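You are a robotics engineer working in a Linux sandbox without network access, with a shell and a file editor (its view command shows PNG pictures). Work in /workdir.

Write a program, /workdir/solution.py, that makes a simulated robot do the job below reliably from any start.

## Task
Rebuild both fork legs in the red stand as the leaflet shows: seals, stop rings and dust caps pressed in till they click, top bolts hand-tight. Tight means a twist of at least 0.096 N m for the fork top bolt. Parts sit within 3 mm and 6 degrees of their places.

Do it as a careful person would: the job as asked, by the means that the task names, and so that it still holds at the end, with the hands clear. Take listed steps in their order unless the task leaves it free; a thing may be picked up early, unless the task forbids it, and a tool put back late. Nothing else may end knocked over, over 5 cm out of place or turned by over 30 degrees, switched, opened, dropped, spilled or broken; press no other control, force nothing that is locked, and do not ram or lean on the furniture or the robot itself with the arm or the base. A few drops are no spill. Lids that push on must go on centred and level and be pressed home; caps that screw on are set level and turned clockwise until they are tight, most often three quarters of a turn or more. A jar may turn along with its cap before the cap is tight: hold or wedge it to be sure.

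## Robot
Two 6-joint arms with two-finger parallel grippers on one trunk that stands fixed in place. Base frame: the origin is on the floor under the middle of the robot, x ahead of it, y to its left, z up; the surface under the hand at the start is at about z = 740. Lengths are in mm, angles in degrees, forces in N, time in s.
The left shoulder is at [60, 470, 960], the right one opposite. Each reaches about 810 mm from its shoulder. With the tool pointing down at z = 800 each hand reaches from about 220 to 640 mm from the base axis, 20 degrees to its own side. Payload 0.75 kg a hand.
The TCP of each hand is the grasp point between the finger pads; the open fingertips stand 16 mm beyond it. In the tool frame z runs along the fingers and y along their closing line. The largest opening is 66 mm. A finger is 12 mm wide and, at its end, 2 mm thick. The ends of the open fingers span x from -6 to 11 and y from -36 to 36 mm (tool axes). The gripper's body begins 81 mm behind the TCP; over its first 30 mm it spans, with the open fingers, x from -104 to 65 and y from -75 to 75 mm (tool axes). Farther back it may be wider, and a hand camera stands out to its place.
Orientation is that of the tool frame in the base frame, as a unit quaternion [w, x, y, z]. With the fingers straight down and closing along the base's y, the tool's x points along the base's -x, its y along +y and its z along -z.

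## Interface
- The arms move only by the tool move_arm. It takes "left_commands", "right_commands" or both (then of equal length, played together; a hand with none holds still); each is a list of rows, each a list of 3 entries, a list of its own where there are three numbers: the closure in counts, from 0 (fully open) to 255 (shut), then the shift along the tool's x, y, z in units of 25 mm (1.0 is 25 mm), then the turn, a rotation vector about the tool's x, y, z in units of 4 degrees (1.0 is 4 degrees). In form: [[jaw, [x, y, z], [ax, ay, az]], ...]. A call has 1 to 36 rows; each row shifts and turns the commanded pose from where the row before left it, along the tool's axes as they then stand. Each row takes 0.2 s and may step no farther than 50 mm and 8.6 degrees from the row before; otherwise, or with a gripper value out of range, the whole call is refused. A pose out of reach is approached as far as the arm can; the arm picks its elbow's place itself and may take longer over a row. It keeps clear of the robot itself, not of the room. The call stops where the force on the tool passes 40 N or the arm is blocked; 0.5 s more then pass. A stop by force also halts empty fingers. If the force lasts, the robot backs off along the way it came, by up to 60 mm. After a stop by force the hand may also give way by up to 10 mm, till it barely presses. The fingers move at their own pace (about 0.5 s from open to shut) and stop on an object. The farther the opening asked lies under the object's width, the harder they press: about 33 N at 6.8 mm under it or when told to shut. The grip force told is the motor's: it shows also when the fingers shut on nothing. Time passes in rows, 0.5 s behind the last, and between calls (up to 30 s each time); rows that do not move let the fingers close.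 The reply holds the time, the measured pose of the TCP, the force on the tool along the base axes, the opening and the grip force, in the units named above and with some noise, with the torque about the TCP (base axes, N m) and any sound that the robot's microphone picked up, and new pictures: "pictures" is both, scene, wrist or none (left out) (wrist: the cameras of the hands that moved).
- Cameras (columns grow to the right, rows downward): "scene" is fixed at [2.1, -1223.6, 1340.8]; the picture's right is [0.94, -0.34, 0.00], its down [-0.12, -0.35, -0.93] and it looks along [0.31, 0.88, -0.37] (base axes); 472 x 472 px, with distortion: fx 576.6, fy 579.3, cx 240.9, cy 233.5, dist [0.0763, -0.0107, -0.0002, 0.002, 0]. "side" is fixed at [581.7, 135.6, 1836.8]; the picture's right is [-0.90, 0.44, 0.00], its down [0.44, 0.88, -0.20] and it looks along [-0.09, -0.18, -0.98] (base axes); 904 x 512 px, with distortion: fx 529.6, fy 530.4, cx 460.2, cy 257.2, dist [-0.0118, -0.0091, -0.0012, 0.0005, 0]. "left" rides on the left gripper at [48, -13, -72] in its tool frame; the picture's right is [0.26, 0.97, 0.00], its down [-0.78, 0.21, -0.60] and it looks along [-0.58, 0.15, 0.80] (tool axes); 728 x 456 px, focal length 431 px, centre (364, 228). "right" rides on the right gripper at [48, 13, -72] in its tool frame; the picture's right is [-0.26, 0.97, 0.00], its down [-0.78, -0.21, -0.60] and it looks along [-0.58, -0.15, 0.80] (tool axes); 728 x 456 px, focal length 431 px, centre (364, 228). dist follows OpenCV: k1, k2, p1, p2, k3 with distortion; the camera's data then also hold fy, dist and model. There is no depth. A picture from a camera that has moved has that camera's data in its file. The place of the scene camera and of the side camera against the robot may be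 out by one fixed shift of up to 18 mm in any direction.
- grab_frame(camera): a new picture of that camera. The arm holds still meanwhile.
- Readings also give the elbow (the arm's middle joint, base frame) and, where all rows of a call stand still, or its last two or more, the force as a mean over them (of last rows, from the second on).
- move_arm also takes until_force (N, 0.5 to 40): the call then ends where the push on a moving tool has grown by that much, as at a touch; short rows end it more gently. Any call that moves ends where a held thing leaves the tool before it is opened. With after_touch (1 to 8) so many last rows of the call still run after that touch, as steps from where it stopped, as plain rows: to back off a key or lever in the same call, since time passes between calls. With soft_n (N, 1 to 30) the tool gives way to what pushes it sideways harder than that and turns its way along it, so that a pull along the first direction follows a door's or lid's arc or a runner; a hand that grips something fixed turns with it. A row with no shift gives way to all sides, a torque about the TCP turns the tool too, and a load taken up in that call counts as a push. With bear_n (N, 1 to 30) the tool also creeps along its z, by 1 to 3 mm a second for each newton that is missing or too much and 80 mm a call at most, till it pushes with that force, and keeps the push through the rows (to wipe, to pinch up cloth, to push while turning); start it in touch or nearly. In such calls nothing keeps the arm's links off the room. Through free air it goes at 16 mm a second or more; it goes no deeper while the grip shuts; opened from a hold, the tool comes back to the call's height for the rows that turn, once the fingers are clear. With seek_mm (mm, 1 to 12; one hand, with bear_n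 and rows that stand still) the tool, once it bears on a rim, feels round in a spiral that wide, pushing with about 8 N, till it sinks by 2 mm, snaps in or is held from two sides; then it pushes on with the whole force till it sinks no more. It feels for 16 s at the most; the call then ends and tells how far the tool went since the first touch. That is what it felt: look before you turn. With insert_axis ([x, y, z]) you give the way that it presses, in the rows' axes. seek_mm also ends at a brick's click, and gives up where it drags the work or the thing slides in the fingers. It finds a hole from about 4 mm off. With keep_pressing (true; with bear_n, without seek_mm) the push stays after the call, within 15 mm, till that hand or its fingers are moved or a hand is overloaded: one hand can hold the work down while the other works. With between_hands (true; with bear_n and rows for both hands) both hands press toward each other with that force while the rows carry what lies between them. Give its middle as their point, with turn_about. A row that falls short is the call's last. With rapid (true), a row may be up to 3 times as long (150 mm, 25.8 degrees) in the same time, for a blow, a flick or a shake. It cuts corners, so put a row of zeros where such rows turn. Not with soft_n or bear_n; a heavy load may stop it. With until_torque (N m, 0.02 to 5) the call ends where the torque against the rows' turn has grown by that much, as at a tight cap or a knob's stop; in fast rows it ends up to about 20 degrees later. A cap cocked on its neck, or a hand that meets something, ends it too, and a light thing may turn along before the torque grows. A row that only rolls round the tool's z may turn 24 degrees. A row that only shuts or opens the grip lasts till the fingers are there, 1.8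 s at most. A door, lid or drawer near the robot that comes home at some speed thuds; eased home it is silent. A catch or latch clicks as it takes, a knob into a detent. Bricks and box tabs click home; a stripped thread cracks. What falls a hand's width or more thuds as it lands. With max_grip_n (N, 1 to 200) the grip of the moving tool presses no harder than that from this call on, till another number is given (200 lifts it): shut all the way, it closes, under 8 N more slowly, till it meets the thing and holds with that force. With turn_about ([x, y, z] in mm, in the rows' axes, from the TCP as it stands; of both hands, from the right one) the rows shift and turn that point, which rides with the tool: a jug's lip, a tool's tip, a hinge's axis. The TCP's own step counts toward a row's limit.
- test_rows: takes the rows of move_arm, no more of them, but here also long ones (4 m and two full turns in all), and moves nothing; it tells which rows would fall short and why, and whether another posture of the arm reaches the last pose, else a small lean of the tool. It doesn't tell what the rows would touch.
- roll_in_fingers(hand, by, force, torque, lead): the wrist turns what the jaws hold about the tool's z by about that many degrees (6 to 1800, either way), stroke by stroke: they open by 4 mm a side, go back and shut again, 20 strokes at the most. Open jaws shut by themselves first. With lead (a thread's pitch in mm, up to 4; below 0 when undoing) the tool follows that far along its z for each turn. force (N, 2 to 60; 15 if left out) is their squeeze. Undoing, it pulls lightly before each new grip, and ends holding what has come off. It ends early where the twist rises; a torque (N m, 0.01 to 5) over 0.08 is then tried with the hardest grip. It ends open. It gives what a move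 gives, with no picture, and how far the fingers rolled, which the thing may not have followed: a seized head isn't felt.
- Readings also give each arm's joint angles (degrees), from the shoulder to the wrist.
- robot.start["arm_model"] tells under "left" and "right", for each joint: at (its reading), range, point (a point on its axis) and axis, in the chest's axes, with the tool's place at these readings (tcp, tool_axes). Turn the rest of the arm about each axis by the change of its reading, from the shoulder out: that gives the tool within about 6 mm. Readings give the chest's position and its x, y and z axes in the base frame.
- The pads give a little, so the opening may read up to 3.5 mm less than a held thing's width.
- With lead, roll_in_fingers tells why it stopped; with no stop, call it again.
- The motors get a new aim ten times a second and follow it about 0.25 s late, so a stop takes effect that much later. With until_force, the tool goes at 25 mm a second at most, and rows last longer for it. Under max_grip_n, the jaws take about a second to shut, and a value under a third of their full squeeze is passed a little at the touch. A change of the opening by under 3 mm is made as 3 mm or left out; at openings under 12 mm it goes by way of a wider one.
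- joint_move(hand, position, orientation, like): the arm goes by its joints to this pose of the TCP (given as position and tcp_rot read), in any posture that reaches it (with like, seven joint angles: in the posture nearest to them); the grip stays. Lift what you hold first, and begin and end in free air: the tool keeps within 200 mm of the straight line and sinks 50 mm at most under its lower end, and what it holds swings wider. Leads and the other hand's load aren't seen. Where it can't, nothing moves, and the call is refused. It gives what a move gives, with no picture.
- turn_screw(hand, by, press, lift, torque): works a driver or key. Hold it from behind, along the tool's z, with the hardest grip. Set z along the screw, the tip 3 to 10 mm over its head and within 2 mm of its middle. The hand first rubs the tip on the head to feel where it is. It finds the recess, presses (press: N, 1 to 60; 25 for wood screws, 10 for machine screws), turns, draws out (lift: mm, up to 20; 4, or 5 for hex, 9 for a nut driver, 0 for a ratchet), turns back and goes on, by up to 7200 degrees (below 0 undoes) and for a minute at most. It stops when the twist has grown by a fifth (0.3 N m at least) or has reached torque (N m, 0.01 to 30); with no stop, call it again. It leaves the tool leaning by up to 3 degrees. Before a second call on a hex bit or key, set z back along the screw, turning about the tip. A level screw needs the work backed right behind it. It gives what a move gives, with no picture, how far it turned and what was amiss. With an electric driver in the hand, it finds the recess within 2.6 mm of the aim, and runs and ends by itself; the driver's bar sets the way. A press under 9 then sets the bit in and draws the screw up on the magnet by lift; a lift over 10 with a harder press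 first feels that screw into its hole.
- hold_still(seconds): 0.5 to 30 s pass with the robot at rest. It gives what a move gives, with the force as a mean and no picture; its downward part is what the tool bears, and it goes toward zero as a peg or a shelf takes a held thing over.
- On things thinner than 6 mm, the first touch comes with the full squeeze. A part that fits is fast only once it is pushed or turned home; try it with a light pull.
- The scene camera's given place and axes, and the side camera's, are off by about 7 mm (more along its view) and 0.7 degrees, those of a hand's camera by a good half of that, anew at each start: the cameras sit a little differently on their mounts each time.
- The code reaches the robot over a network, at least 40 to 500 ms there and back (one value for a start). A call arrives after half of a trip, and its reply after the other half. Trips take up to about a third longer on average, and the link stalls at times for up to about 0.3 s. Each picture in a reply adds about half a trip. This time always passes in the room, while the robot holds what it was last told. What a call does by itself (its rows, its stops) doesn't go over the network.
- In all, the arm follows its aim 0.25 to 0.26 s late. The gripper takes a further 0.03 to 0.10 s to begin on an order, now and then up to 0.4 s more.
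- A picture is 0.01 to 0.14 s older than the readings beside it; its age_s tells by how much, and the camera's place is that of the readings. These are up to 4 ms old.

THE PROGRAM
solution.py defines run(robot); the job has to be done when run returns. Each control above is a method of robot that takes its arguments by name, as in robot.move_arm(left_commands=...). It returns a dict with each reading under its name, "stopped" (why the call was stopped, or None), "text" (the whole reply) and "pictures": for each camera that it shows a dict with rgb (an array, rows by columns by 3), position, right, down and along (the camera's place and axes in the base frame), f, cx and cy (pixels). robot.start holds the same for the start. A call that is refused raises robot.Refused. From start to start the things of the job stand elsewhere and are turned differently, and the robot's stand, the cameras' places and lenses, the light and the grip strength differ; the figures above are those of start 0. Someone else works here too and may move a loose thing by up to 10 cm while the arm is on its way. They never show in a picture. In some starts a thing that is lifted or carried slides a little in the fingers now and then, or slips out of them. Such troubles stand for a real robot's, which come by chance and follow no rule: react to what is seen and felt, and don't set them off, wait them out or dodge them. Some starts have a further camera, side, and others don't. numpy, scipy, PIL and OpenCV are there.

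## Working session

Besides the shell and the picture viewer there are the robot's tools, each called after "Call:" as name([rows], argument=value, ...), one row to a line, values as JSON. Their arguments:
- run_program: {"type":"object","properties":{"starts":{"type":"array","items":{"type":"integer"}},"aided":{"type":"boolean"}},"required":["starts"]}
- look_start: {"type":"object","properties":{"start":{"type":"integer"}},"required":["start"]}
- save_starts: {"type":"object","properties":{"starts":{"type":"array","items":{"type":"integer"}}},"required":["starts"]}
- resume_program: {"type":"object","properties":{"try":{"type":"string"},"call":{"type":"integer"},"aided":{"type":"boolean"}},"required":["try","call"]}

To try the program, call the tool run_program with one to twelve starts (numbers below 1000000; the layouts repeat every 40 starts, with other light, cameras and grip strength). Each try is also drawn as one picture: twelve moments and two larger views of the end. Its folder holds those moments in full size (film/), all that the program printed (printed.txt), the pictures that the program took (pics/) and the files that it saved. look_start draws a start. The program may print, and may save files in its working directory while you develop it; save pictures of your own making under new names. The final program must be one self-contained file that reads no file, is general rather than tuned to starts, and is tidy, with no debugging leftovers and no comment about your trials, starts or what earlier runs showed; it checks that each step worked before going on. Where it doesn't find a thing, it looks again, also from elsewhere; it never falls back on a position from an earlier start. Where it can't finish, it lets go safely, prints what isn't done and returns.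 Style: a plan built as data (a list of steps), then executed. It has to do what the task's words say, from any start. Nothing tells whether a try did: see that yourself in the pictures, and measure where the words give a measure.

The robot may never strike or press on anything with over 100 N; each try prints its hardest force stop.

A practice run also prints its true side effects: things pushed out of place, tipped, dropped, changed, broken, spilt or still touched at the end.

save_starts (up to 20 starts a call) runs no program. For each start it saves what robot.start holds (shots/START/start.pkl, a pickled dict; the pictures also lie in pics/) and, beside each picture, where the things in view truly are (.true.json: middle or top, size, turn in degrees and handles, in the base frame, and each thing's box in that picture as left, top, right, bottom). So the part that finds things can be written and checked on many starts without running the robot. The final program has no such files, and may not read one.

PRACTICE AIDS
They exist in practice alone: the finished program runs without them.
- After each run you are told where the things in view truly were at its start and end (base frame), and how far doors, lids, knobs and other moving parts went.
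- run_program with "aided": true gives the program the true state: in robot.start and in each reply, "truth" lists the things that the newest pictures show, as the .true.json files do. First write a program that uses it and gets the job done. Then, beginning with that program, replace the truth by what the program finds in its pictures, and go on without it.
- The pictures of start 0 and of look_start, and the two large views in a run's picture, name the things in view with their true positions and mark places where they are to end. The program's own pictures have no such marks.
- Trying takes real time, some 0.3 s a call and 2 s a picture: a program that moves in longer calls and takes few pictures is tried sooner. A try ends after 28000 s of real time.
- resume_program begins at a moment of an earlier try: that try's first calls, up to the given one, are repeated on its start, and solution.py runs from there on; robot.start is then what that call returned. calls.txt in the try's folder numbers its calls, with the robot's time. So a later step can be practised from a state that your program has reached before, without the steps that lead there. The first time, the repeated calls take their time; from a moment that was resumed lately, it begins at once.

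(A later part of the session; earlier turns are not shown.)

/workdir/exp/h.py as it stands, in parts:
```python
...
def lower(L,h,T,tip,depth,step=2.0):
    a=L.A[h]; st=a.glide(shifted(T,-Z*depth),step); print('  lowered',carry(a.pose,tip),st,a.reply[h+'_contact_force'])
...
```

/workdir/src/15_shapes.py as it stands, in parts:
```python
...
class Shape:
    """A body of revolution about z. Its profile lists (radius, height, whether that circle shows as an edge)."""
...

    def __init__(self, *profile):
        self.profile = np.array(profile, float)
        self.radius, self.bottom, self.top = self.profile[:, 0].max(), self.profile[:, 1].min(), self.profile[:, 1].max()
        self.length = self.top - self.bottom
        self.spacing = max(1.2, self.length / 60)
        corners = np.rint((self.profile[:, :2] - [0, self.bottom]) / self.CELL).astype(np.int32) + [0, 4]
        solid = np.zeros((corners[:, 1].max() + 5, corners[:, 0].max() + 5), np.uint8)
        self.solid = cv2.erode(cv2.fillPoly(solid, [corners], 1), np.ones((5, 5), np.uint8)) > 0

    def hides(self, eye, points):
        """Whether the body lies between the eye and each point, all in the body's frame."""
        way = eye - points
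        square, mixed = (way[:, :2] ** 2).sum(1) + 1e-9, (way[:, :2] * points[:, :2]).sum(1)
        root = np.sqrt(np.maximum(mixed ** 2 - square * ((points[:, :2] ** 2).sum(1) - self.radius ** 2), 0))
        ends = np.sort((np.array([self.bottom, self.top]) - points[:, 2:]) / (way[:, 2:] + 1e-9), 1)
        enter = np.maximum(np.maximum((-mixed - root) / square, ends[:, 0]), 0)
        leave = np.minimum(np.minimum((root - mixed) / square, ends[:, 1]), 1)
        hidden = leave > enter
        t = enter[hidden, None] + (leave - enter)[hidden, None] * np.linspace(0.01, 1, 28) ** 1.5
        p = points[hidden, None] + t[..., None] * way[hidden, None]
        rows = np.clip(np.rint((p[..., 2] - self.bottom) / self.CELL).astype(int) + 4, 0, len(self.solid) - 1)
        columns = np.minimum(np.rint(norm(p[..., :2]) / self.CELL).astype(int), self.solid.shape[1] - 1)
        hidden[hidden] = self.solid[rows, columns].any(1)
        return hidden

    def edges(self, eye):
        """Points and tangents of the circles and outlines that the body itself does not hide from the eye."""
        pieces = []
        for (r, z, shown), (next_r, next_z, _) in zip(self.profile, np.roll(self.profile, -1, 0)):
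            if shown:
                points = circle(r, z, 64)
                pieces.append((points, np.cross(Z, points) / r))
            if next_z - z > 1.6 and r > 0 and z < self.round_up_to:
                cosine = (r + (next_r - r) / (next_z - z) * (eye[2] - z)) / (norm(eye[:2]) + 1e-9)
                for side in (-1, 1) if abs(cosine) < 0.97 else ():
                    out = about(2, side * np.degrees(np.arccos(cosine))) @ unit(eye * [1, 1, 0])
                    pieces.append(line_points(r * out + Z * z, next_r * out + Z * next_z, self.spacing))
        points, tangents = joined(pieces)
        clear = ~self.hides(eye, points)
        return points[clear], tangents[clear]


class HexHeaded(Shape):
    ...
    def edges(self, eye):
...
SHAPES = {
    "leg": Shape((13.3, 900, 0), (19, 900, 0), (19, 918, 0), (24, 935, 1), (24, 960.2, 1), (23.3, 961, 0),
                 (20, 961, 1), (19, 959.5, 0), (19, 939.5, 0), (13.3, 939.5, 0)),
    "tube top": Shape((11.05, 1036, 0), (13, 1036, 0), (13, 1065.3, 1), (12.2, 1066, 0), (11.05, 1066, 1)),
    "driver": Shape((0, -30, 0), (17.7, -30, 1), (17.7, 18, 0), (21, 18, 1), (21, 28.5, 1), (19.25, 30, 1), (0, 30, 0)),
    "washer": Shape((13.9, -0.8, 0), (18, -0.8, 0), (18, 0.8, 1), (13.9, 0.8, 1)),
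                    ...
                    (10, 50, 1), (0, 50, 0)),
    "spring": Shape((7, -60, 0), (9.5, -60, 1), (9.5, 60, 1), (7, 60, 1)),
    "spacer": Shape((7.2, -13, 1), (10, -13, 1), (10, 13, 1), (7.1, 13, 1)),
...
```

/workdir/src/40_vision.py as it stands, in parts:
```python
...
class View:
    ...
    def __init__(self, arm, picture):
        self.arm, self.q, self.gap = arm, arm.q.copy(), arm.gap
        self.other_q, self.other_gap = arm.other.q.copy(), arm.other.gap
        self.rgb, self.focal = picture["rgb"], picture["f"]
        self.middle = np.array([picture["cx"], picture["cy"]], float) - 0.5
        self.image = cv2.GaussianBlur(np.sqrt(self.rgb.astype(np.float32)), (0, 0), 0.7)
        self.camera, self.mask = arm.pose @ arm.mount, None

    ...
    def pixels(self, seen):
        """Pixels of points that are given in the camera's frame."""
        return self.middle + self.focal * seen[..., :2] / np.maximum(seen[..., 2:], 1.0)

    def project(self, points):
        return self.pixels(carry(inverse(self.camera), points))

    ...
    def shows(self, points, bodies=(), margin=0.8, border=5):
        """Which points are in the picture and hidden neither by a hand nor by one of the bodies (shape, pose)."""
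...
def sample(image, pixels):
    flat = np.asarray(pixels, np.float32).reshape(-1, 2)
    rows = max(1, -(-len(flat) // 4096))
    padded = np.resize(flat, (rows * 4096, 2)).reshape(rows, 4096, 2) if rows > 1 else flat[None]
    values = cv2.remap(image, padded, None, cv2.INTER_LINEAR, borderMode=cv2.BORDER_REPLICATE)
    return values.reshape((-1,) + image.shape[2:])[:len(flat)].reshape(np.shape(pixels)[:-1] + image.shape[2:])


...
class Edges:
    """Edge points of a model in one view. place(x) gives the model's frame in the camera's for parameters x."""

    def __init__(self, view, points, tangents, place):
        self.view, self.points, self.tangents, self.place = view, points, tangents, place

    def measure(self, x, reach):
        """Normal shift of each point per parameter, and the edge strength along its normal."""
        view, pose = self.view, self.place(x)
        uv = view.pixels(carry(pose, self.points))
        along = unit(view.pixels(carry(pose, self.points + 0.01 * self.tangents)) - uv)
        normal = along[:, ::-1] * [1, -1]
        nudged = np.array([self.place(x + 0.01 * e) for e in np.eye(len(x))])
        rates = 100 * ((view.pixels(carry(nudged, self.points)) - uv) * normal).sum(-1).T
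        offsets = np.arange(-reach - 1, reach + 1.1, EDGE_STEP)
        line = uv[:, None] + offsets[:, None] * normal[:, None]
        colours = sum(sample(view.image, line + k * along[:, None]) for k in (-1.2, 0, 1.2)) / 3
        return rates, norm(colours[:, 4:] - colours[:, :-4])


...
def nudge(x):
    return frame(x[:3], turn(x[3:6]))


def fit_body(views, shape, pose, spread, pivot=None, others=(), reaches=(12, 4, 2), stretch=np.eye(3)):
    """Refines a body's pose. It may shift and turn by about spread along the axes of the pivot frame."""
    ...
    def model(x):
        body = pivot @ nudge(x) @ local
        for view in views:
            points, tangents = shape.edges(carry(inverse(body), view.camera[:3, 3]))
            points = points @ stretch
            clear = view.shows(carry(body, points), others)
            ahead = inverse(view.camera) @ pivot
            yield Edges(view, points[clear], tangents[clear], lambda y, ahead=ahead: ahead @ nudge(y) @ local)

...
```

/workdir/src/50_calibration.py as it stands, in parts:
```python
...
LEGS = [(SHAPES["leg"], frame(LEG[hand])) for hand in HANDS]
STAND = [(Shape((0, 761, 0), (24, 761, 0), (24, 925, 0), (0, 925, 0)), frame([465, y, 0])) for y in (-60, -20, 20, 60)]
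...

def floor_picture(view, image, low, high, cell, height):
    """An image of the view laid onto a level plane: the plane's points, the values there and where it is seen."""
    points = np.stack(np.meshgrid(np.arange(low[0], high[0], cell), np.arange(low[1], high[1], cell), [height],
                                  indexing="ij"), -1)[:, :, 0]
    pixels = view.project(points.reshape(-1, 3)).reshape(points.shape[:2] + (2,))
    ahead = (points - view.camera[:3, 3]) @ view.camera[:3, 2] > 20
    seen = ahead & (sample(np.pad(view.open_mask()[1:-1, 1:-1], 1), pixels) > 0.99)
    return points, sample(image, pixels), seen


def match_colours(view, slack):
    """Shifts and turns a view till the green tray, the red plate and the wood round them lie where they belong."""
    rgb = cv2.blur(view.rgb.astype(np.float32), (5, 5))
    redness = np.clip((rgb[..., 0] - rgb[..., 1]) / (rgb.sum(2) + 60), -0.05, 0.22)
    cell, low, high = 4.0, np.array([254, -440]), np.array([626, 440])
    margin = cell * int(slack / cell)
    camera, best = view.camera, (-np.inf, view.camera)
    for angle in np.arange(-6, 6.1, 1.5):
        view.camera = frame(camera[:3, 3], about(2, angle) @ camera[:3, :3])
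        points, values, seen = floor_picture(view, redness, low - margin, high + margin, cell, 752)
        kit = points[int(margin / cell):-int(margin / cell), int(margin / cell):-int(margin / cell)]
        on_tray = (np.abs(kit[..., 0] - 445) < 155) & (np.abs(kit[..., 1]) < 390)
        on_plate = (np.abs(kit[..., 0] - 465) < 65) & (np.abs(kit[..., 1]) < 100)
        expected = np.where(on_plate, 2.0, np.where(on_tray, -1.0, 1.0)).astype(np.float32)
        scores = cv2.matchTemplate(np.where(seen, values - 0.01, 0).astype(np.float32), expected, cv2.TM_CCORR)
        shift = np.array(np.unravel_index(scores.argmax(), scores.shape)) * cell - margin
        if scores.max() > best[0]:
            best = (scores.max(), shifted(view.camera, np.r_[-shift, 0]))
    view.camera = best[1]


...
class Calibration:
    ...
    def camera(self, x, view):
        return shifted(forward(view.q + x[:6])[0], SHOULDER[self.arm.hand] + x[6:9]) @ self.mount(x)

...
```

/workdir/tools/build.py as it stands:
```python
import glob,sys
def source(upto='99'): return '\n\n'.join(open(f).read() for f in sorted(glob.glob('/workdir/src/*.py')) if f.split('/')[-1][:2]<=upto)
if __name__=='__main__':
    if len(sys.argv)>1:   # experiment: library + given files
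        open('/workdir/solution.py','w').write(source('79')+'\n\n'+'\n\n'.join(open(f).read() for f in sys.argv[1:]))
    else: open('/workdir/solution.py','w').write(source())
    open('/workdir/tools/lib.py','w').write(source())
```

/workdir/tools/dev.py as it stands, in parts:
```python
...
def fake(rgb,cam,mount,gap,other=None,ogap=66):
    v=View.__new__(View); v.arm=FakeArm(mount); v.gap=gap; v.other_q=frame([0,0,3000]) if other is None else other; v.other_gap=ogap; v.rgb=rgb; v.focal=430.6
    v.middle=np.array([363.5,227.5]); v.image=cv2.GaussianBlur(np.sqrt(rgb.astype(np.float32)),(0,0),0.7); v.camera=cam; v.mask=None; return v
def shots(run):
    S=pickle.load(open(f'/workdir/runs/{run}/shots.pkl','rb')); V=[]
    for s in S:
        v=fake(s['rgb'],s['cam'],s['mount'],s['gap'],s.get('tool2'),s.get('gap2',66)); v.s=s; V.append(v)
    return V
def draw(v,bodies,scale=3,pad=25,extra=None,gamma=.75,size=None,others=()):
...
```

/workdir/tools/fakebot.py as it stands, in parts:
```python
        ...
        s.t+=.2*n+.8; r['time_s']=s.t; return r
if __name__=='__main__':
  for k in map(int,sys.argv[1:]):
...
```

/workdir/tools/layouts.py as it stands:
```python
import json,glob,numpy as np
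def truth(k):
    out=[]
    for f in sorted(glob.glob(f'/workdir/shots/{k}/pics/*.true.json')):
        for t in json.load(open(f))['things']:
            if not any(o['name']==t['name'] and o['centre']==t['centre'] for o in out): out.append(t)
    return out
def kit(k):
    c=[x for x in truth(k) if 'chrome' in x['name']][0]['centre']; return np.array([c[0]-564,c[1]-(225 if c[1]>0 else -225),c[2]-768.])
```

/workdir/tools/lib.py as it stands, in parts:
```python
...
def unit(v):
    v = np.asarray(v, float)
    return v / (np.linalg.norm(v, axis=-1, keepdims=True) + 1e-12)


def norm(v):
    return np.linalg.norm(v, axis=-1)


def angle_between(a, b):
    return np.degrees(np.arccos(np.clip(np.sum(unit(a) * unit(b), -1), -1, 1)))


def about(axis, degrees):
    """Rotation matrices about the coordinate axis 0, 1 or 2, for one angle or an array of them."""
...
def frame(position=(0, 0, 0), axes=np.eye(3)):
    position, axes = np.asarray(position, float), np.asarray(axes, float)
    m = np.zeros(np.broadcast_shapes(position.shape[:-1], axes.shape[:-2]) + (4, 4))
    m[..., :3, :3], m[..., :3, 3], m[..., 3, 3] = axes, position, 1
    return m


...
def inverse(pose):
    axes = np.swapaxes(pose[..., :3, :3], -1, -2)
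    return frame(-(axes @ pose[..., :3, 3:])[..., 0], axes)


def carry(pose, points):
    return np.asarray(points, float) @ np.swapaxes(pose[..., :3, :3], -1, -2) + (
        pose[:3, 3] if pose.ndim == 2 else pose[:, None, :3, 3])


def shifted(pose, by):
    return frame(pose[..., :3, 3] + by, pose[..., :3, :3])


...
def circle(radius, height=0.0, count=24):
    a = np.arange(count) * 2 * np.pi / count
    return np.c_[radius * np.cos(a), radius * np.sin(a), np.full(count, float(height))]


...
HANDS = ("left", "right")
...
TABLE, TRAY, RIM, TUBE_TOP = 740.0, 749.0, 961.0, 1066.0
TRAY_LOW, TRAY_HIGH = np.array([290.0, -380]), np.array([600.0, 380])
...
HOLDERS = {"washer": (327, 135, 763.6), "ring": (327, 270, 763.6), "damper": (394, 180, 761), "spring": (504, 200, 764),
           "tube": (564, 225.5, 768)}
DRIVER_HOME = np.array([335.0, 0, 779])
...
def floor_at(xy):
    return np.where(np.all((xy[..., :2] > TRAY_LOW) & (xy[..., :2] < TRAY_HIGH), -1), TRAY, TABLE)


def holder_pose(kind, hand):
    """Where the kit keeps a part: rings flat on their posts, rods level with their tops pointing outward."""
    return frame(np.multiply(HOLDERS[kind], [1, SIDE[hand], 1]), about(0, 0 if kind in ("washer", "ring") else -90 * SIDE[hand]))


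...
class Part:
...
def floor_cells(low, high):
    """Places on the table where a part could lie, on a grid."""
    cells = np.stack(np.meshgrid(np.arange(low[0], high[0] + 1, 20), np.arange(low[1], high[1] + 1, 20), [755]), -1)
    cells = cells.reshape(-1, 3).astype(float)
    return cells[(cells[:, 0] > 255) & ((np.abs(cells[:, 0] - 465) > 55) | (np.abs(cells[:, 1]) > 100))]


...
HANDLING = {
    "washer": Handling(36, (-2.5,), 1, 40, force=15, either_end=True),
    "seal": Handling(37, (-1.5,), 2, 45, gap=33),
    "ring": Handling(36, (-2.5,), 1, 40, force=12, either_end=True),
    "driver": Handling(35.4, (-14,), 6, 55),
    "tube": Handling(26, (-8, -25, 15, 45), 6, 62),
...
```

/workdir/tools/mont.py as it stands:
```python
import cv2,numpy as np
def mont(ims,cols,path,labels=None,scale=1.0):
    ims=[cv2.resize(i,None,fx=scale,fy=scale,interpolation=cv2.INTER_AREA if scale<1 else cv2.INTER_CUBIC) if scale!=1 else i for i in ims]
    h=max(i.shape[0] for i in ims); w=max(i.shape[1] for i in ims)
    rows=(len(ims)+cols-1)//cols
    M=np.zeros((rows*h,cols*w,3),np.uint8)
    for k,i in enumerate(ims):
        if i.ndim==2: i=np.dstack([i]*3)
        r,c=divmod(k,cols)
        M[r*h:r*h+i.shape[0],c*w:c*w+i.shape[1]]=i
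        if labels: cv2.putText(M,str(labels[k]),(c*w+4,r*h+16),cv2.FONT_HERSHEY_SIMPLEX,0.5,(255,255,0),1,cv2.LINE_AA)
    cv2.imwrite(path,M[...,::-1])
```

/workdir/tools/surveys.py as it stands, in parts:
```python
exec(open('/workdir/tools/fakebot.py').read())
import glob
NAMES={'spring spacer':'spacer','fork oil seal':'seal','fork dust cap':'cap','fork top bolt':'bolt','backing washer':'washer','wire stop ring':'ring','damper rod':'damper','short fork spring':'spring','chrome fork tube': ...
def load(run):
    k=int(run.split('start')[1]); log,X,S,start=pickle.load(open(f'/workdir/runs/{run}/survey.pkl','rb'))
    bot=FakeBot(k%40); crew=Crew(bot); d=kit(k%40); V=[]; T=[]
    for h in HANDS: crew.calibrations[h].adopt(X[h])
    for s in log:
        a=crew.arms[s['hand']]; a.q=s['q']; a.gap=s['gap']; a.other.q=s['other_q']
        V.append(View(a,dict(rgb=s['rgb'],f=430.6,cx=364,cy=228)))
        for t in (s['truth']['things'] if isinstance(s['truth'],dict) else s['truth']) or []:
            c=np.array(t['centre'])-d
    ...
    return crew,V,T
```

```bash
cd /workdir && python3 - <<'EOF'
s=open('src/15_shapes.py').read()
old=s[s.index("    def hides(self"):s.index("    def edges(self, eye):")]
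new='''    def hit(self, eye, points):
        """The height at which the line from the eye to each point meets the body first, or nan. All in the body's frame."""
        way = eye - points
        square, mixed = (way[:, :2] ** 2).sum(1) + 1e-9, (way[:, :2] * points[:, :2]).sum(1)
        root = np.sqrt(np.maximum(mixed ** 2 - square * ((points[:, :2] ** 2).sum(1) - self.radius ** 2), 0))
        ends = np.sort((np.array([self.bottom, self.top]) - points[:, 2:]) / (way[:, 2:] + 1e-9), 1)
        enter = np.maximum(np.maximum((-mixed - root) / square, ends[:, 0]), 0)
        leave = np.minimum(np.minimum((root - mixed) / square, ends[:, 1]), 1)
        near = leave > enter
        t = enter[near, None] + (leave - enter)[near, None] * np.linspace(1, 0.01, 28) ** 1.5
        p = points[near, None] + t[..., None] * way[near, None]
        rows = np.clip(np.rint((p[..., 2] - self.bottom) / self.CELL).astype(int) + 4, 0, len(self.solid) - 1)
        columns = np.minimum(np.rint(norm(p[..., :2]) / self.CELL).astype(int), self.solid.shape[1] - 1)
        inside = self.solid[rows, columns]
        heights = np.full(len(points), np.nan)
        heights[near] = np.where(inside.any(1), p[np.arange(len(p)), inside.argmax(1), 2], np.nan)
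        return heights

    def hides(self, eye, points):
        return np.isfinite(self.hit(eye, points))

'''
s=s.replace(old,new)
open('src/15_shapes.py','w').write(s)
s=open('src/40_vision.py').read()
s=s.replace("self.camera, self.mask = arm.pose @ arm.mount, None","self.camera, self.mask, self.paints = arm.pose @ arm.mount, None, None")
open('src/40_vision.py','w').write(s)
s=open('src/50_calibration.py').read()
s=s.replace('''def floor_picture(view, image, low, high, cell, height):
    """An image of the view laid onto a level plane: the plane's points, the values there and where it is seen."""
    points = np.stack(np.meshgrid(np.arange(low[0], high[0], cell), np.arange(low[1], high[1], cell), [height],
                                  indexing="ij"), -1)[:, :, 0]
''','''def floor_picture(view, image, low, high, cell, height):
    """An image of the view laid out at a height over tray and table: the points, the values there and where it is seen."""
    grid = np.stack(np.meshgrid(np.arange(low[0], high[0], cell), np.arange(low[1], high[1], cell), indexing="ij"), -1)
    points = np.dstack([grid, floor_at(grid) + height])
''').replace("high + margin, cell, 752)","high + margin, cell, 4)")
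open('src/50_calibration.py','w').write(s)
EOF
sed -i 's/v.camera=cam; v.mask=None;/v.camera=cam; v.mask=None; v.paints=None;/' tools/dev.py
cat > src/60_parts.py <<'EOF'
# ---------------------------------------------------------------------------------------------------- finding parts

DARK, PALE, GOLD, BLUE = range(4)
TRAY_COLOUR, WOOD_COLOUR = np.array([0.865, 1.0, 0.985]), np.array([0.99, 0.9, 0.74])
# A part's main paint and, for parts of two paints, the other one with the height under which it shows.
COATS = {"washer": (GOLD,), "seal": (DARK,), "ring": (PALE,), "driver": (BLUE,), "tube": (PALE, GOLD, -111),
         "cap": (DARK,), "damper": (PALE,), "spring": (DARK,), "spacer": (PALE,), "bolt": (GOLD, PALE, -1.2)}
OUTLINES = dict(SHAPES, ring=Shape((16.2, -1.4, 0), (18.6, -1.4, 0), (18.6, 0.6, 0), (16.2, 0.6, 0)))
LYING_SLOPE = {"tube": 0, "damper": 2.7, "spring": 0, "spacer": 0, "bolt": 0, "driver": 3.9}
MAP_CELL = 1.5
LIKELY = 0.5


def ramp(value, zero, one):
    return np.clip((value - zero) / (one - zero), 0, 1)


def paints_of(view):
    """How dark, pale, golden and blue each pixel is. Tray and table give the light's colour and strength."""
    if view.paints is None:
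        cells = floor_cells((260, -500), (610, 500))
        cells[:, 2] = floor_at(cells[:, :2])
        cells = cells[view.shows(cells, STAND + LEGS, 3)]
        rgb = cv2.GaussianBlur(view.rgb.astype(np.float32), (0, 0), 0.6)
        light = np.full(3, 140.0)
        if len(cells) > 8:
            light = np.median(sample(rgb, view.project(cells)) / np.where(cells[:, 2:] == TRAY, TRAY_COLOUR, WOOD_COLOUR), 0)
        r, g, b = cv2.split(rgb / light.astype(np.float32))
        value, warmth, green = (r + g + b) / 3, (r - b) / (r + b + 0.1), (g - r) / (g + r + 0.1)
        grey = ramp(np.abs(warmth + 0.01), 0.13, 0.08)
        view.paints = np.dstack([ramp(value, 0.62, 0.5) * ramp(np.abs(warmth + 0.03), 0.16, 0.1),
                                 ramp(value, 0.5, 0.62) * grey * np.maximum(ramp(green, 0.055, 0.03), ramp(value, 1.3, 1.5)),
                                 np.maximum(ramp(warmth, 0.22, 0.3), ramp(g - b, 0.27, 0.37)) * ramp(green, -0.3, -0.22),
                                 ramp(warmth, -0.18, -0.28)])
    return view.paints


def likeness(views, kind, pose, others=()):
    """How well a part at this pose and the patches of its paints cover each other (0 to 1), and how much of it is in view."""
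    shape, (paint, *lower) = OUTLINES[kind], COATS[kind]
    count = np.arange(900)
    around = np.sqrt(count * 0.7548777 % 1)[:, None] * (shape.radius + 4) * about(2, count * 137.50776)[:, :, 0]
    local = around + Z * (shape.bottom - 3 + (shape.length + 6) * (count * 0.5698403 % 1))[:, None]
    points, both, either, whole = carry(pose, local), 0.0, 1e-6, 0.0
    for view in views:
        clear = view.shows(points, others, 1.5)
        if clear.mean() > 0.15:
            eye = carry(inverse(pose), view.camera[:3, 3])
            heights = shape.hit(eye, local[clear] + 400 * unit(local[clear] - eye))
            seen, inside = sample(paints_of(view), view.project(points[clear])), np.isfinite(heights)
            right = np.where(heights < lower[1], seen[:, lower[0]], seen[:, paint]) if lower else seen[:, paint]
            weight = 1 / norm(eye)
            both += weight * right[inside].sum()
            either += weight * (inside.sum() + seen[~inside, paint].sum())
            whole = max(whole, clear.mean())
    return both / either, whole


def attitudes(kind):
    """The poses in which a part can rest on a level floor at the origin."""
    shape, poses = SHAPES[kind], []
    if shape.length < 70:
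        poses.append(frame(-Z * shape.bottom))
        if not HANDLING[kind].either_end:
            poses.append(frame(Z * shape.top, about(0, 180)))
    if kind in LYING_SLOPE:
        step = np.clip(700 / shape.length, 4, 22.5)
        yaws = np.arange(0, 180 if HANDLING[kind].either_end else 360, step)
        poses += list(frame(Z * 0.9 * shape.radius, about(2, yaws) @ about(1, 90 - LYING_SLOPE[kind])))
    return poses


def footprint(kind, pose):
    """A pattern that answers to a part's main paint as seen from above, with none of that paint round it."""
    shape, (_, *lower) = OUTLINES[kind], COATS[kind]
    reach = np.abs(pose[:2, 2]) * shape.length / 2 + shape.radius + 6
    grid = np.stack(np.meshgrid(*[MAP_CELL * np.arange(-int(r / MAP_CELL), int(r / MAP_CELL) + 1) for r in reach], [-50],
                                indexing="ij"), -1)[:, :, 0]
    heights = shape.hit(carry(inverse(pose), Z * 1e4), carry(inverse(pose), grid.reshape(-1, 3))).reshape(grid.shape[:2])
    inside = (heights >= (lower[1] if lower else -np.inf)).astype(np.float32)
    around = cv2.dilate(inside, cv2.getStructuringElement(cv2.MORPH_ELLIPSE, (7, 7))) - inside
    return inside / (inside.sum() + 1e-6) - 0.8 * around / (around.sum() + 1e-6)


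def rough_places(views, kind, low, high):
    """Poses at which the pictures, laid onto the floor, show a patch like the part."""
    poses, total, count = attitudes(kind), 0.0, 0.05
    for view in views:
        points, values, seen = floor_picture(view, paints_of(view)[..., COATS[kind][0]], low, high, MAP_CELL,
                                             min(pose[2, 3] for pose in poses) + 2 * (kind == "bolt"))
        way = view.camera[:3, 3] - points
        weight = seen * ramp(unit(way)[..., 2], 0.3, 0.8) * (300 / np.maximum(norm(way), 200)) ** 2
        total, count = total + weight * values, count + weight
    scores = np.array([cv2.filter2D((total / count).astype(np.float32), -1, footprint(kind, pose)) for pose in poses])
    best = scores.max(0) * (norm((points - [465, 0, 0])[..., :2] / [45, 95]) > 1)
    peaks = np.argwhere((best == cv2.dilate(best, np.ones((15, 15)))) & (best > 0.2))
    for i, j in peaks[np.argsort(-best[tuple(peaks.T)])][:10]:
        window = np.s_[max(i - 6, 0):i + 7, max(j - 6, 0):j + 7]
        spots = points[window].reshape(-1, 3)[scores[(slice(None),) + window].reshape(len(poses), -1).argmax(1)]
        yield [shifted(pose, np.r_[spot[:2], floor_at(spot[:2])]) for pose, spot in zip(poses, spots)]


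def over_the_edge(kind, pose):
    """The pose itself and, near the tray's front or back edge, the poses of a part that hangs over it."""
    poses = [pose]
    for edge, side in ((TRAY_LOW[0], -1), (TRAY_HIGH[0], 1)):
        if abs(pose[0, 3] - edge) < SHAPES[kind].radius + 8 and SHAPES[kind].length < 70:
            middle = np.r_[pose[:2, 3], pose[2, 3] - floor_at(pose[:2, 3]) + TABLE + 5]
            poses += [frame(middle, about(1, side * tilt) @ pose[:3, :3]) for tilt in (16, 30)]
    return poses


def best_views(views, pose, others, count=3):
    """The nearest few views that show a place."""
    points = pose[:3, 3] + circle(14, 3, 8)
    worth = np.array([view.shows(points, others).mean() / norm(view.camera[:3, 3] - pose[:3, 3]) for view in views])
    return [views[k] for k in np.argsort(-worth)[:count] if worth[k] > 1 / 1500]


def refit(views, kind, pose, others, shift=3.0, tilt=4.0, reaches=(12, 4, 2)):
    """Fits a resting part to the views. Gives the part and how sure it is (0 to 1)."""
    shape = SHAPES[kind]
    spin = 25 if kind == "bolt" else 0.01
    lean = np.full(2, tilt * min(1.0, 40 / shape.length))
    spread = np.r_[np.maximum(shift * norm(pose[:2, :3].T), shift * min(tilt, 4) / 8), lean, spin]
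    pose, share, count = fit_body(views, shape, pose, spread, pivot=pose, others=others, reaches=reaches)
    alike, whole = likeness(views, kind, pose, others)
    return Part(kind, pose), (0.65 * alike + 0.35 * share) * (whole > 0.3 and count > 15)


def spot(views, kind, low, high, known):
    """All parts of a kind that the views show between two corners, but for the known ones, the surest first."""
    found = []
    for poses in rough_places(views, kind, low, high):
        place = poses[0][:3, 3]
        if any(norm(part.place - place) < 12 or part.shape.hides(carry(inverse(part.pose), place + Z * 999),
                                                                 carry(inverse(part.pose), place[None] - Z * 50))[0]
               for part in known):
            continue
        others = STAND + LEGS + [(part.shape, part.pose) for part in known if norm(part.place - place) < 160]
        near = best_views(views, poses[0], others)
        poses = [variant for pose in poses for variant in over_the_edge(kind, pose)]
        alike = np.array([likeness(near, kind, pose, others)[0] for pose in poses])
        fits = [refit(near, kind, poses[k], others) for k in np.argsort(-alike)[:4] if alike[k] > max(0.25, alike.max() - 0.15)]
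        found += sorted(fits, key=lambda fit: -fit[1])[:1]
    return [fit for fit in sorted(found, key=lambda fit: -fit[1]) if fit[1] > LIKELY - 0.2]
EOF
cat > /tmp/a.py <<'EOF'
exec(open('/workdir/tools/surveys.py').read())
for run in sys.argv[1:]:
  crew,V,T=load(run); print(run); t0=time.time(); known=[]
  for kind,pose in [(k,holder_pose(k,h)) for k in HOLDERS for h in HANDS]+[('driver',frame(DRIVER_HOME))]:
    o=STAND+LEGS; p,s=refit(best_views(V,pose,o),kind,pose,o,1,.5); known.append(p); print(kind,'%.2f'%s,(p.place-pose[:3,3]).round(1),end='; ')
  print('%.1f'%(time.time()-t0))
  for kind in ('cap','seal','bolt','spacer'):
    F=spot(V,kind,(245,-520),(680,520),known)
    for p,s in F:
        t=min(T,key=lambda t:norm(t['c']-p.place)); e=p.place-t['c']
        print('  ',kind,'%.2f'%s,p.place.round(),'tilt %.0f'%angle_between(p.pose[:3,2],Z),(t['kind'],e.round(1).tolist(),t['tilt']) if norm(e)<15 else '')
    known+=[p for p,s in F[:2]]
  print('%.1f'%(time.time()-t0))
EOF
OMP_NUM_THREADS=1 timeout 500 python3 /tmp/a.py 040_start3 040_start10
```

```text
Traceback (most recent call last):
  File "/tmp/a.py", line 1, in <module>
    exec(open('/workdir/tools/surveys.py').read())
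    ~~~~^^^^^^^^^^^^^^^^^^^^^^^^^^^^^^^^^^^^^^^^^^
  File "<string>", line 1, in <module>
  File "<string>", line 19, in <module>
ValueError: invalid literal for int() with base 10: '040_start3'
```

```bash
cd /workdir && sed -i "s/^if __name__=='__main__':/if sys.argv[0].endswith('fakebot.py'):/" tools/fakebot.py && OMP_NUM_THREADS=1 timeout 500 python3 /tmp/a.py 040_start3 040_start10
```

```text
040_start3
washer 0.83 [0.1 0.1 0. ]; washer 0.81 [-0.2 -0.  -0.1]; ring 0.62 [ 0.1 -0.1 -0. ]; ring 0.53 [0.  0.1 0. ]; damper 0.69 [-0.4  0.3  0. ]; damper 0.64 [-0.3 -0.3 -0. ]; spring 0.68 [-0.9  1.   0. ]; spring 0.72 [-1.  -0.9  0. ]; tube 0.72 [-0.6  0.1 -0. ]; tube 0.79 [-0.2 -0.2  0. ]; driver 0.84 [0.1 0.5 0. ]; 2.6
   cap 0.85 [ 327. -335.  758.] tilt 0 
   cap 0.82 [338.  65. 758.] tilt 1 ('cap', [0.1, -0.1, 0.7], 0)
   cap 0.57 [321. -92. 755.] tilt 3 ('seal', [-2.3, -2.3, 0.9], 0)
   cap 0.53 [ 336. -177.  758.] tilt 176 ('seal', [-0.7, 0.5, 3.9], 0)
   seal 0.83 [ 337. -177.  755.] tilt 1 ('seal', [-0.1, 0.1, 0.6], 0)
   seal 0.83 [323. -90. 754.] tilt 1 ('seal', [-0.2, -0.1, 0.2], 0)
   bolt 0.78 [ 410. -469.  754.] tilt 1 
   bolt 0.67 [634. -24. 752.] tilt 98 ('bolt', [0.7, -0.2, -0.8], 108)
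   bolt 0.66 [634. -26. 751.] tilt 95 ('bolt', [1.4, -1.7, -1.8], 108)
   bolt 0.53 [ 668. -328.  753.] tilt 87 
   bolt 0.34 [ 323. -129.  763.] tilt 90 ('washer', [-4.2, 5.9, -1.1], 0)
   bolt 0.33 [ 322. -137.  762.] tilt 178 ('washer', [-4.9, -1.8, -1.7], 0)
   spacer 0.90 [467. 235. 761.] tilt 1 ('spacer', [0.7, 0.6, -1.2], 0)
   spacer 0.89 [ 438. -262.  763.] tilt 1 ('spacer', [-0.2, -0.1, 0.5], 0)
   spacer 0.66 [677. -95. 749.] tilt 95 
   spacer 0.62 [ 637. -490.  751.] tilt 86 
   spacer 0.54 [405.  21. 759.] tilt 91 
27.3
040_start10
washer 0.82 [-0.3 -0.2 -0.1]; washer 0.84 [ 0.2 -0.1  0. ]; ring 0.58 [ 0.2 -0.1 -0. ]; ring 0.58 [ 0.5 -0.8 -0. ]; damper 0.70 [-0.3 -0.1  0. ]; damper 0.71 [-0.2  0.1 -0. ]; spring 0.69 [-1.2  0.4 -0. ]; spring 0.70 [ 0.7 -1.5  0. ]; tube 0.80 [0.2 0.3 0.1]; tube 0.81 [-0.  -0.1 -0. ]; driver 0.83 [0.2 0.1 0.1]; 2.2
   cap 0.85 [ 385. -349.  757.] tilt 1 
   cap 0.81 [306. 355. 758.] tilt 1 ('cap', [-0.3, -0.5, 0.7], 0)
   cap 0.57 [ 443. -165.  757.] tilt 176 ('seal', [-0.3, -0.3, 3.3], 0)
   cap 0.56 [281. 190. 750.] tilt 151 ('seal', [0.4, 0.1, -1.0], 21)
   cap 0.40 [ 385. -376.  756.] tilt 178 
   cap 0.36 [ 405. -376.  757.] tilt 177 
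   cap 0.34 [ 367. -375.  758.] tilt 2 
   cap 0.31 [339. 366. 758.] tilt 5 
   seal 0.82 [ 443. -165.  754.] tilt 0 ('seal', [0.3, -0.0, 0.3], 0)
   seal 0.72 [281. 190. 750.] tilt 159 ('seal', [-0.1, -0.2, -1.1], 21)
   seal 0.45 [631. 523. 745.] tilt 4 
   seal 0.44 [597. 520. 750.] tilt 30 
   seal 0.36 [ 386. -377.  753.] tilt 177 
   seal 0.31 [578. 519. 750.] tilt 18 
   bolt 0.84 [412. 349. 762.] tilt 2 ('bolt', [-0.3, -0.1, 0.7], 0)
   bolt 0.82 [ 392. -425.  753.] tilt 1 
   spacer 0.87 [ 257. -219.  750.] tilt 90 ('spacer', [-0.0, -0.1, -0.2], 90)
   spacer 0.85 [476. 335. 762.] tilt 1 ('spacer', [0.3, -0.2, 0.0], 0)
   spacer 0.65 [ 679. -315.  750.] tilt 90 
   spacer 0.58 [557. 520. 748.] tilt 86 
   spacer 0.55 [407.  15. 760.] tilt 90 
   spacer 0.55 [398. 506. 748.] tilt 96 
   spacer 0.54 [405. -22. 758.] tilt 90 
26.7
```

```bash
cd /workdir && for f in 19 20 21 22; do echo "#### e$f"; cat exp/e$f.py; done; tail -n 30 runs/036_start0/printed.txt | cut -c1-220
```

```text
#### e19
def state(L,tag):
    r=L.A['left'].reply; print('  ',tag,[(t['centre'],t['yaw']) for t in things(r) if t['centre'][2]>900 and t['name'].split()[-1] in('bolt','tube')],r['left_finger_gap'],r['left_torque'][2],r['left_contact_force'][2])
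def run(robot):
    L=Lab(robot,'/workdir/runs/034_start0/bolt_in.pkl'); a=L.A['left']; h='left'; s=L.mem['s']
    g=corner_grasp(55,0,3,1); a.load=np.zeros((0,4))
    def at(hd,z): return frame(LEG[h]+Z*z-s,about(2,hd))@g
    z=1071.
    for k in range(14):
        keep=a.sag.copy(),a.slack.copy()
        st=a.follow(a.joints_for(np.array([at(hd,z-2) for hd in np.arange(-20,-76,-5)])),until_torque=.15); a.sag,a.slack=keep
        look(L,[h],'turned'); state(L,'%d hd %.0f'%(k,np.degrees(np.arctan2(a.pose[1,2],a.pose[0,2]))))
        z=[t['centre'][2] for t in things(a.reply) if 'bolt' in t['name'] and t['centre'][2]>900][0]
        a.set_gap(32,1); hd0=np.degrees(np.arctan2(a.pose[1,2],a.pose[0,2]))
        a.follow(a.joints_for(np.array([at(hd,z+1) for hd in np.linspace(hd0,-15,9)[1:]]))); a.settle(at(-15,z+.5),carry(inverse(g),Z*7),1,1.2,2,3)
        if k in(3,6,9): L.mark('s%d'%k)
        a.set_gap(0,2)
#### e20
def state(L,tag):
    r=L.A['left'].reply; print('  ',tag,[(t['centre'][2],t['yaw']) for t in things(r) if t['centre'][2]>900 and t['name'].split()[-1] in('bolt','tube')],r['left_finger_gap'],r['left_torque'][2],r['left_contact_force'][2])
def run(robot):
    L=Lab(robot,'/workdir/runs/035_start0/s9.pkl'); a=L.A['left']; h='left'; s=L.mem['s']
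    g=corner_grasp(55,0,3,1); a.load=np.zeros((0,4))
    def at(hd,z): return frame(LEG[h]+Z*z-s,about(2,hd))@g
    z=1070.
    for k in range(12):
        hd0=np.degrees(np.arctan2(a.pose[1,2],a.pose[0,2]))
        a.follow(a.joints_for(np.array([at(hd,z+1) for hd in np.linspace(hd0,10,16)[1:]]))); a.settle(at(10,z+.5),carry(inverse(g),Z*7),1,1.2,2,3)
        if k in(2,4,6,8,11): L.mark('s%d'%k)
        a.set_gap(0,2)
        keep=a.sag.copy(),a.slack.copy()
        st=a.follow(a.joints_for(np.array([at(hd,z-1) for hd in np.linspace(10,-95,16)[1:]])),until_torque=.15); a.sag,a.slack=keep
        look(L,[h],'turned'); state(L,'%d hd %.0f'%(k,np.degrees(np.arctan2(a.pose[1,2],a.pose[0,2]))))
        z=[t['centre'][2] for t in things(a.reply) if 'bolt' in t['name'] and t['centre'][2]>900][0]
        a.set_gap(32,1)
#### e21
def state(L,tag):
    r=L.A['left'].reply; print('  ',tag,[(t['centre'][2],t['yaw']) for t in things(r) if t['centre'][2]>900 and t['name'].split()[-1] in('bolt','tube')],r['left_finger_gap'],r['left_grasp_force'],r['left_torque'][2],r['right_torque'][2],r['right_finger_gap'])
def run(robot):
    L=Lab(robot,'/workdir/runs/036_start0/s11.pkl'); a=L.A['left']; b=L.A['right']; h='left'; s=L.mem['s']
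    g=corner_grasp(55,0,3,1); a.load=np.zeros((0,4))
    def at(hd,z): return frame(LEG[h]+Z*z-s,about(2,hd))@g
    def head(): return np.degrees(np.arctan2(a.pose[1,2],a.pose[0,2]))
    def swing(to,z,step=7,**k):
        keep=a.sag.copy(),a.slack.copy(); st=a.follow(a.joints_for(np.array([at(hd,z) for hd in np.linspace(head(),to,int(abs(to-head())/step)+2)[1:]])),**k)
        if k: a.sag,a.slack=keep
    z=1068; swing(-35,z+1); a.settle(at(-35,z+.5),carry(inverse(g),Z*7),1,1.2,2,3)
    T=frame(LEG[h]+Z*1005,about(2,55))@mid_grasp(72,0,0,(2,0,6)); print(b.joints_for(T)); b.jaw=int(255*(1-46/66))
    L.go('right',shifted(T,-50*unit(T[:3,2]*[1,1,0]))); b.glide(T); b.settle(T,np.array([2,0,6.]),1,2,2,4); b.set_gap(0,2,max_grip_n=200)
    look(L,[h,'right'],'held'); state(L,'held'); L.mark('held')
    for F,tq in ((8,.1),(8,.3),(15,.1),(15,.2),(15,.5),(200,.2),(200,.4),(200,.7),(200,1.5)):
        a.set_gap(0,2,max_grip_n=F); swing(-65,z,1.5,until_torque=tq); t=a.reply['left_torque'][2]; look(L,[h],'turned'); state(L,'F%d tq%.2f hd %.1f %.2f'%(F,tq,head(),t))
        a.set_gap(32,1); swing(-35,z+1); a.settle(at(-35,z+.5),carry(inverse(g),Z*7),1,1.2,2,3)
#### e22
def state(L,tag):
    r=L.A['left'].reply; Y=[t['yaw'] for t in things(r) if t['centre'][2]>900 and t['name'].split()[-1] in('bolt','tube')]; print('  ',tag,Y,'rel',(Y[1]-Y[0])%360,r['left_finger_gap'],r['left_grasp_force'],r['left_torque'][2],r['right_torque'][2],r['right_finger_gap'],r['right_grasp_force']); return Y[1]
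def run(robot):
    L=Lab(robot,'/workdir/runs/037_start0/held.pkl'); a=L.A['left']; b=L.A['right']; h='left'; s=L.mem['s']
    g=corner_grasp(55,0,3,1); a.load=np.zeros((0,4))
    def at(hd,z): return frame(LEG[h]+Z*z-s,about(2,hd))@g
    def head(): return np.degrees(np.arctan2(a.pose[1,2],a.pose[0,2]))
    def swing(to,z,step=7,**k):
        keep=a.sag.copy(),a.slack.copy(); st=a.follow(a.joints_for(np.array([at(hd,z) for hd in np.linspace(head(),to,int(abs(to-head())/step)+2)[1:]])),**k)
        if k: a.sag,a.slack=keep
    z=1068; y=-124
    for F,tq,step in ((8,.1,1.5),(15,.1,1.5),(15,.15,1.5),(200,.1,1.5),(200,.15,1.5),(200,.2,1.5),(200,.3,1.5),(200,.4,4),(200,.6,8),(200,1.5,8)):
        hd=(y+75)%60-75
        swing(hd,z+1); a.settle(at(hd,z+.5),carry(inverse(g),Z*7),1,1.2,2,3)
        a.set_gap(0,3,max_grip_n=F); g0=a.gap; swing(hd-30,z,step,until_torque=tq); t=a.reply['left_torque'][2]; look(L,[h],'turned'); y=state(L,'F%d tq%.2f gap %.1f hd %.0f->%.1f %.2f'%(F,tq,g0,hd,head(),t))
        a.set_gap(32,1)
    look(L,[h,'right'],'end'); L.mark('tight')
   0 hd -94 [(936.0, 47.0), (1070.0, -35.0)] 18.3 0.28 0.1
   1 hd -94 [(936.0, 28.0), (1070.0, -154.0)] 18.3 -0.23 -0.6
MARK s2 673
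   2 hd -95 [(936.0, 11.0), (1069.0, 86.0)] 18.4 0.2 -0.7
   3 hd -94 [(936.0, 2.0), (1069.0, -34.0)] 18.3 0.27 -0.9
MARK s4 685
   4 hd -94 [(936.0, -8.0), (1069.0, -153.0)] 18.4 -0.33 5.1
   5 hd -94 [(936.0, -24.0), (1068.0, 86.0)] 18.3 -0.17 2.0
MARK s6 698
   6 hd -95 [(936.0, -47.0), (1068.0, -33.0)] 18.4 0.09 3.5
   7 hd -95 [(936.0, -54.0), (1068.0, -155.0)] 18.3 0.26 -0.2
MARK s8 711
   8 hd -95 [(936.0, -127.0), (1068.0, 86.0)] 18.3 -0.38 7.0
   9 hd -94 [(936.0, 136.0), (1068.0, -21.0)] 19.9 0.32 0.1
   10 hd -94 [(936.0, 32.0), (1068.0, -125.0)] 21.0 -0.33 7.7
MARK s11 728
   11 hd -94 [(936.0, -57.0), (1068.0, 145.0)] 18.3 0.3 -0.9
```

```bash
cd /workdir && python3 - <<'EOF'
import json,glob,sys
sys.path.insert(0,'tools')
from layouts import *
for k in range(40):
    d=kit(k)
    for t in truth(k):
        if t['tilt']>2 and t['name'] not in('chrome fork tube','damper rod','short fork spring'): print(k,t['name'],(np.array(t['centre'])-d).tolist(),t['tilt'],t['yaw'],end=' | ')
print()
EOF
ls runs/03[0-8]*/shots.pkl; grep -h -A1 "spring" runs/03[0-4]*/printed.txt | cut -c1-200 | head -40; grep -h "around\|shut\|  gap" runs/01[3-7]*/printed.txt | head -20
```

```text
0 fork dust cap [281.0, 209.0, 754.0] 22 61.0 | 0 fork oil seal [277.0, -294.0, 750.0] 18 -59.0 | 3 fork top bolt [633.0, -24.0, 753.0] 108 93.0 | 7 fork dust cap [281.0, 198.0, 754.0] 22 1.0 | 8 fork oil seal [286.0, 257.0, 753.0] 27 -51.0 | 10 spring spacer [257.0, -219.0, 750.0] 90 92.0 | 10 fork oil seal [281.0, 190.0, 751.0] 21 75.0 | 15 fork oil seal [279.0, -263.0, 751.0] 19 7.0 | 16 spring spacer [269.0, 78.0, 750.0] 90 93.0 | 16 fork oil seal [283.0, 135.0, 752.0] 23 -125.0 | 17 fork dust cap [285.0, 347.0, 756.0] 29 40.0 | 18 fork dust cap [285.0, 328.0, 756.0] 29 -78.0 | 19 spring spacer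 [619.0, 334.0, 750.0] 90 87.0 | 20 spring spacer [628.0, 221.0, 750.0] 90 88.0 | 21 fork dust cap [279.0, 337.0, 754.0] 20 -64.0 | 21 fork oil seal [282.0, -270.0, 752.0] 22 -166.0 | 24 fork oil seal [287.0, -223.0, 754.0] 31 -61.0 | 26 spring spacer [623.0, 332.0, 750.0] 90 91.0 | 28 spring spacer [622.0, -239.0, 750.0] 90 87.0 | 29 fork oil seal [281.0, -223.0, 751.0] 21 -28.0 | 30 spring spacer [256.0, -204.0, 750.0] 90 93.0 | 30 fork oil seal [286.0, -277.0, 753.0] 27 71.0 | 33 fork oil seal [285.0, 141.0, 752.0] 25 -102.0 | 34 fork top bolt [631.0, 294.0, 753.0] 99 -86.0 | 35 fork oil seal [286.0, 270.0, 753.0] 29 140.0 | 
runs/030_start0/shots.pkl
runs/031_start0/shots.pkl
runs/032_start0/shots.pkl
runs/033_start0/shots.pkl
runs/034_start0/shots.pkl
runs/035_start0/shots.pkl
runs/036_start0/shots.pkl
runs/037_start0/shots.pkl
runs/038_start0/shots.pkl
left spring settled True [ 0.06 -0.02  0.66]
  gap 17.7 33.5
--
  3 spring over []
   anchor [0. 0. 0.] 0.0 0
--
  5 spring over []
   anchor [0. 0. 0.] 0.0 0
--
MARK spring_over 468
  lowered [ 465.09   61.45 1009.36] None [2.3, -4.1, 0.6]
--
left spring settled True [-0.42  0.06  0.32]
  gap 17.6 32.8
--
  7 spring over [('spring', [464.0, 60.0, 1133.0], 1, 166.0)]
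   anchor [-0.1   0.31  0.06] 0.82 68
--
  9 spring over [('spring', [467.0, 61.0, 1127.0], 1, 166.0)]
   anchor [-0.68  0.15 -0.05] 0.74 61
--
MARK spring_over 478
  lowered [ 463.78   60.13 1009.47] None [-0.7, 1.3, -1.8]
  11 in [('spring', [464.0, 60.0, 1072.0], 2, 166.0)]
   > 481 heard: thud
  13 free [('spring', [465.0, 61.0, 966.0], 0, 163.0)]
  15 up [('spring', [465.0, 61.0, 966.0], 0, 163.0)]
MARK spring_in 485
  gap 35.7 9.4
  gap 40.0 33.7
  gap 25.3 32.7
  gap 18.4 33.0
  gap 18.8 32.5
  gap 22.6 33.1
  gap 17.6 33.3
  gap 40.9 4.9
  gap 34.6 33.1
  gap 25.3 32.6
```

```bash
cd /workdir && python3 - <<'EOF'
s=open('src/40_vision.py').read()
s=s.replace('''    """Edge points of a model in one view. place(x) gives the model's frame in the camera's for parameters x."""

    def __init__(self, view, points, tangents, place):
        self.view, self.points, self.tangents, self.place = view, points, tangents, place
''','''    """Edge points of a model in one view. place(x) gives the model's frame in the camera's for parameters x.

    The outline of a dark coil is closed by taking the darkest colour over one pitch.
    """

    def __init__(self, view, points, tangents, place, pitch=0.0):
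        self.view, self.points, self.tangents, self.place, self.pitch = view, points, tangents, place, pitch
''')
s=s.replace('''        along = unit(view.pixels(carry(pose, self.points + 0.01 * self.tangents)) - uv)
''','''        step = 100 * (view.pixels(carry(pose, self.points + 0.01 * self.tangents)) - uv)
        along = unit(step)
''')
s=s.replace('''        colours = sum(sample(view.image, line + k * along[:, None]) for k in (-1.2, 0, 1.2)) / 3
''','''        if self.pitch:
            step = step * self.pitch * np.abs(self.tangents[:, 2:])
            colours = np.min([sample(view.image, line + k * step[:, None]) for k in np.linspace(-0.55, 0.55, 12)], 0)
        else:
            colours = np.mean([sample(view.image, line + k * along[:, None]) for k in (-1.2, 0, 1.2)], 0)
''')
s=s.replace("lambda y, ahead=ahead: ahead @ nudge(y) @ local)","lambda y, ahead=ahead: ahead @ nudge(y) @ local, shape.pitch)")
open('src/40_vision.py','w').write(s)
s=open('src/15_shapes.py').read()
s=s.replace('''    def __init__(self, *profile):
        self.profile = np.array(profile, float)
''','''    def __init__(self, *profile, pitch=0.0):
        self.profile, self.pitch = np.array(profile, float), pitch
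''').replace("(9.5, 60, 1), (7, 60, 1)),","(9.5, 60, 1), (7, 60, 1), pitch=6.5),")
open('src/15_shapes.py','w').write(s)
EOF
cat > /tmp/a.py <<'EOF'
exec(open('/workdir/tools/dev.py').read())
for run in ('030_start0','031_start0','032_start0'):
    V=shots(run); print(run,[(i,v.s['tag'],v.s['hand'][0]) for i,v in enumerate(V) if 'spring' in v.s['tag']])
V=shots('031_start0'); ims=[]
for i in (6,8):
    P=[b for b in V[i].s['bodies'] if b[0]=='spring'][0][1]; T=V[i].s['bodies'][1]
    for r in (9.3,9.5,9.7):
        S=Shape((7,-60,0),(r,-60,1),(r,60,1),(7,60,1),pitch=6.5)
        for vs in ([V[i]],[V[i+1]],V[i:i+2]):
            Q,sh,n=fit_body(vs,S,P,[2,2,2,2,2,.01],reaches=(12,4,2)); print(i,r,len(vs),carry(Q,[0,0,-60]),Q[:3,3],Q[:3,2]*57.3,round(sh,2),n)
    ims+=[draw(v,[(S,Q)],size=520) for v in V[i:i+2]]
mont(ims,4,'/workdir/view/a.png')
EOF
OMP_NUM_THREADS=1 timeout 500 python3 /tmp/a.py
```

```text
030_start0 [(0, 'left spring hover', 'l'), (1, 'left spring lifted', 'l'), (2, 'spring over', 'l'), (3, 'spring over', 'r'), (4, 'spring over', 'l'), (5, 'spring over', 'r')]
031_start0 [(0, 'left spring hover', 'l'), (1, 'left spring lifted', 'l'), (6, 'spring over', 'l'), (7, 'spring over', 'r'), (8, 'spring over', 'l'), (9, 'spring over', 'r')]
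032_start0 []
6 9.3 1 [ 462.11   61.95 1072.86] [ 463.45   60.31 1132.82] [ 1.28 -1.56 57.26] 0.6 129
6 9.3 1 [ 465.38   65.49 1072.29] [ 465.33   61.45 1132.15] [-0.05 -3.86 57.17] 0.8 53
6 9.3 2 [ 464.37   60.09 1073.13] [ 464.55   59.46 1133.13] [ 0.17 -0.61 57.3 ] 0.58 159
6 9.5 1 [ 462.53   61.64 1071.09] [ 464.15   60.08 1131.05] [ 1.54 -1.49 57.26] 0.54 117
6 9.5 1 [ 466.23   68.5  1071.62] [ 465.73   63.36 1131.4 ] [-0.48 -4.91 57.09] 0.8 51
6 9.5 2 [ 462.73   61.54 1070.68] [ 464.41   59.91 1130.64] [ 1.6  -1.56 57.26] 0.54 151
6 9.7 1 [ 461.72   62.74 1071.28] [ 463.68   60.68 1131.21] [ 1.87 -1.96 57.24] 0.62 132
6 9.7 1 [ 466.25   68.54 1071.71] [ 464.58   63.14 1131.45] [-1.6  -5.15 57.05] 0.73 49
6 9.7 2 [ 462.84   61.85 1073.06] [ 463.85   60.51 1133.03] [ 0.96 -1.29 57.28] 0.53 144
8 9.3 1 [ 462.77   62.72 1064.74] [ 464.91   61.7  1124.69] [ 2.04 -0.97 57.26] 0.56 127
8 9.3 1 [ 466.55   59.6  1063.81] [ 467.2    60.59 1123.8 ] [ 0.62  0.94 57.29] 0.85 63
8 9.3 2 [ 464.02   61.36 1064.65] [ 466.54   60.48 1124.59] [ 2.41 -0.83 57.24] 0.61 177
8 9.5 1 [ 464.61   61.46 1063.88] [ 466.26   60.84 1123.86] [ 1.58 -0.59 57.28] 0.63 134
8 9.5 1 [ 467.23   62.02 1063.08] [ 467.72   62.   1123.08] [ 0.47 -0.01 57.3 ] 0.76 56
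8 9.5 2 [ 464.62   61.37 1063.6 ] [ 466.41   60.71 1123.57] [ 1.7  -0.63 57.27] 0.6 171
8 9.7 1 [ 465.     61.46 1063.47] [ 466.69   60.78 1123.44] [ 1.61 -0.65 57.27] 0.59 125
8 9.7 1 [ 463.92   58.8  1065.32] [ 466.94   60.45 1125.23] [ 2.88  1.57 57.21] 0.64 46
8 9.7 2 [ 464.83   61.57 1063.5 ] [ 466.59   60.84 1123.47] [ 1.68 -0.69 57.27] 0.6 173
```

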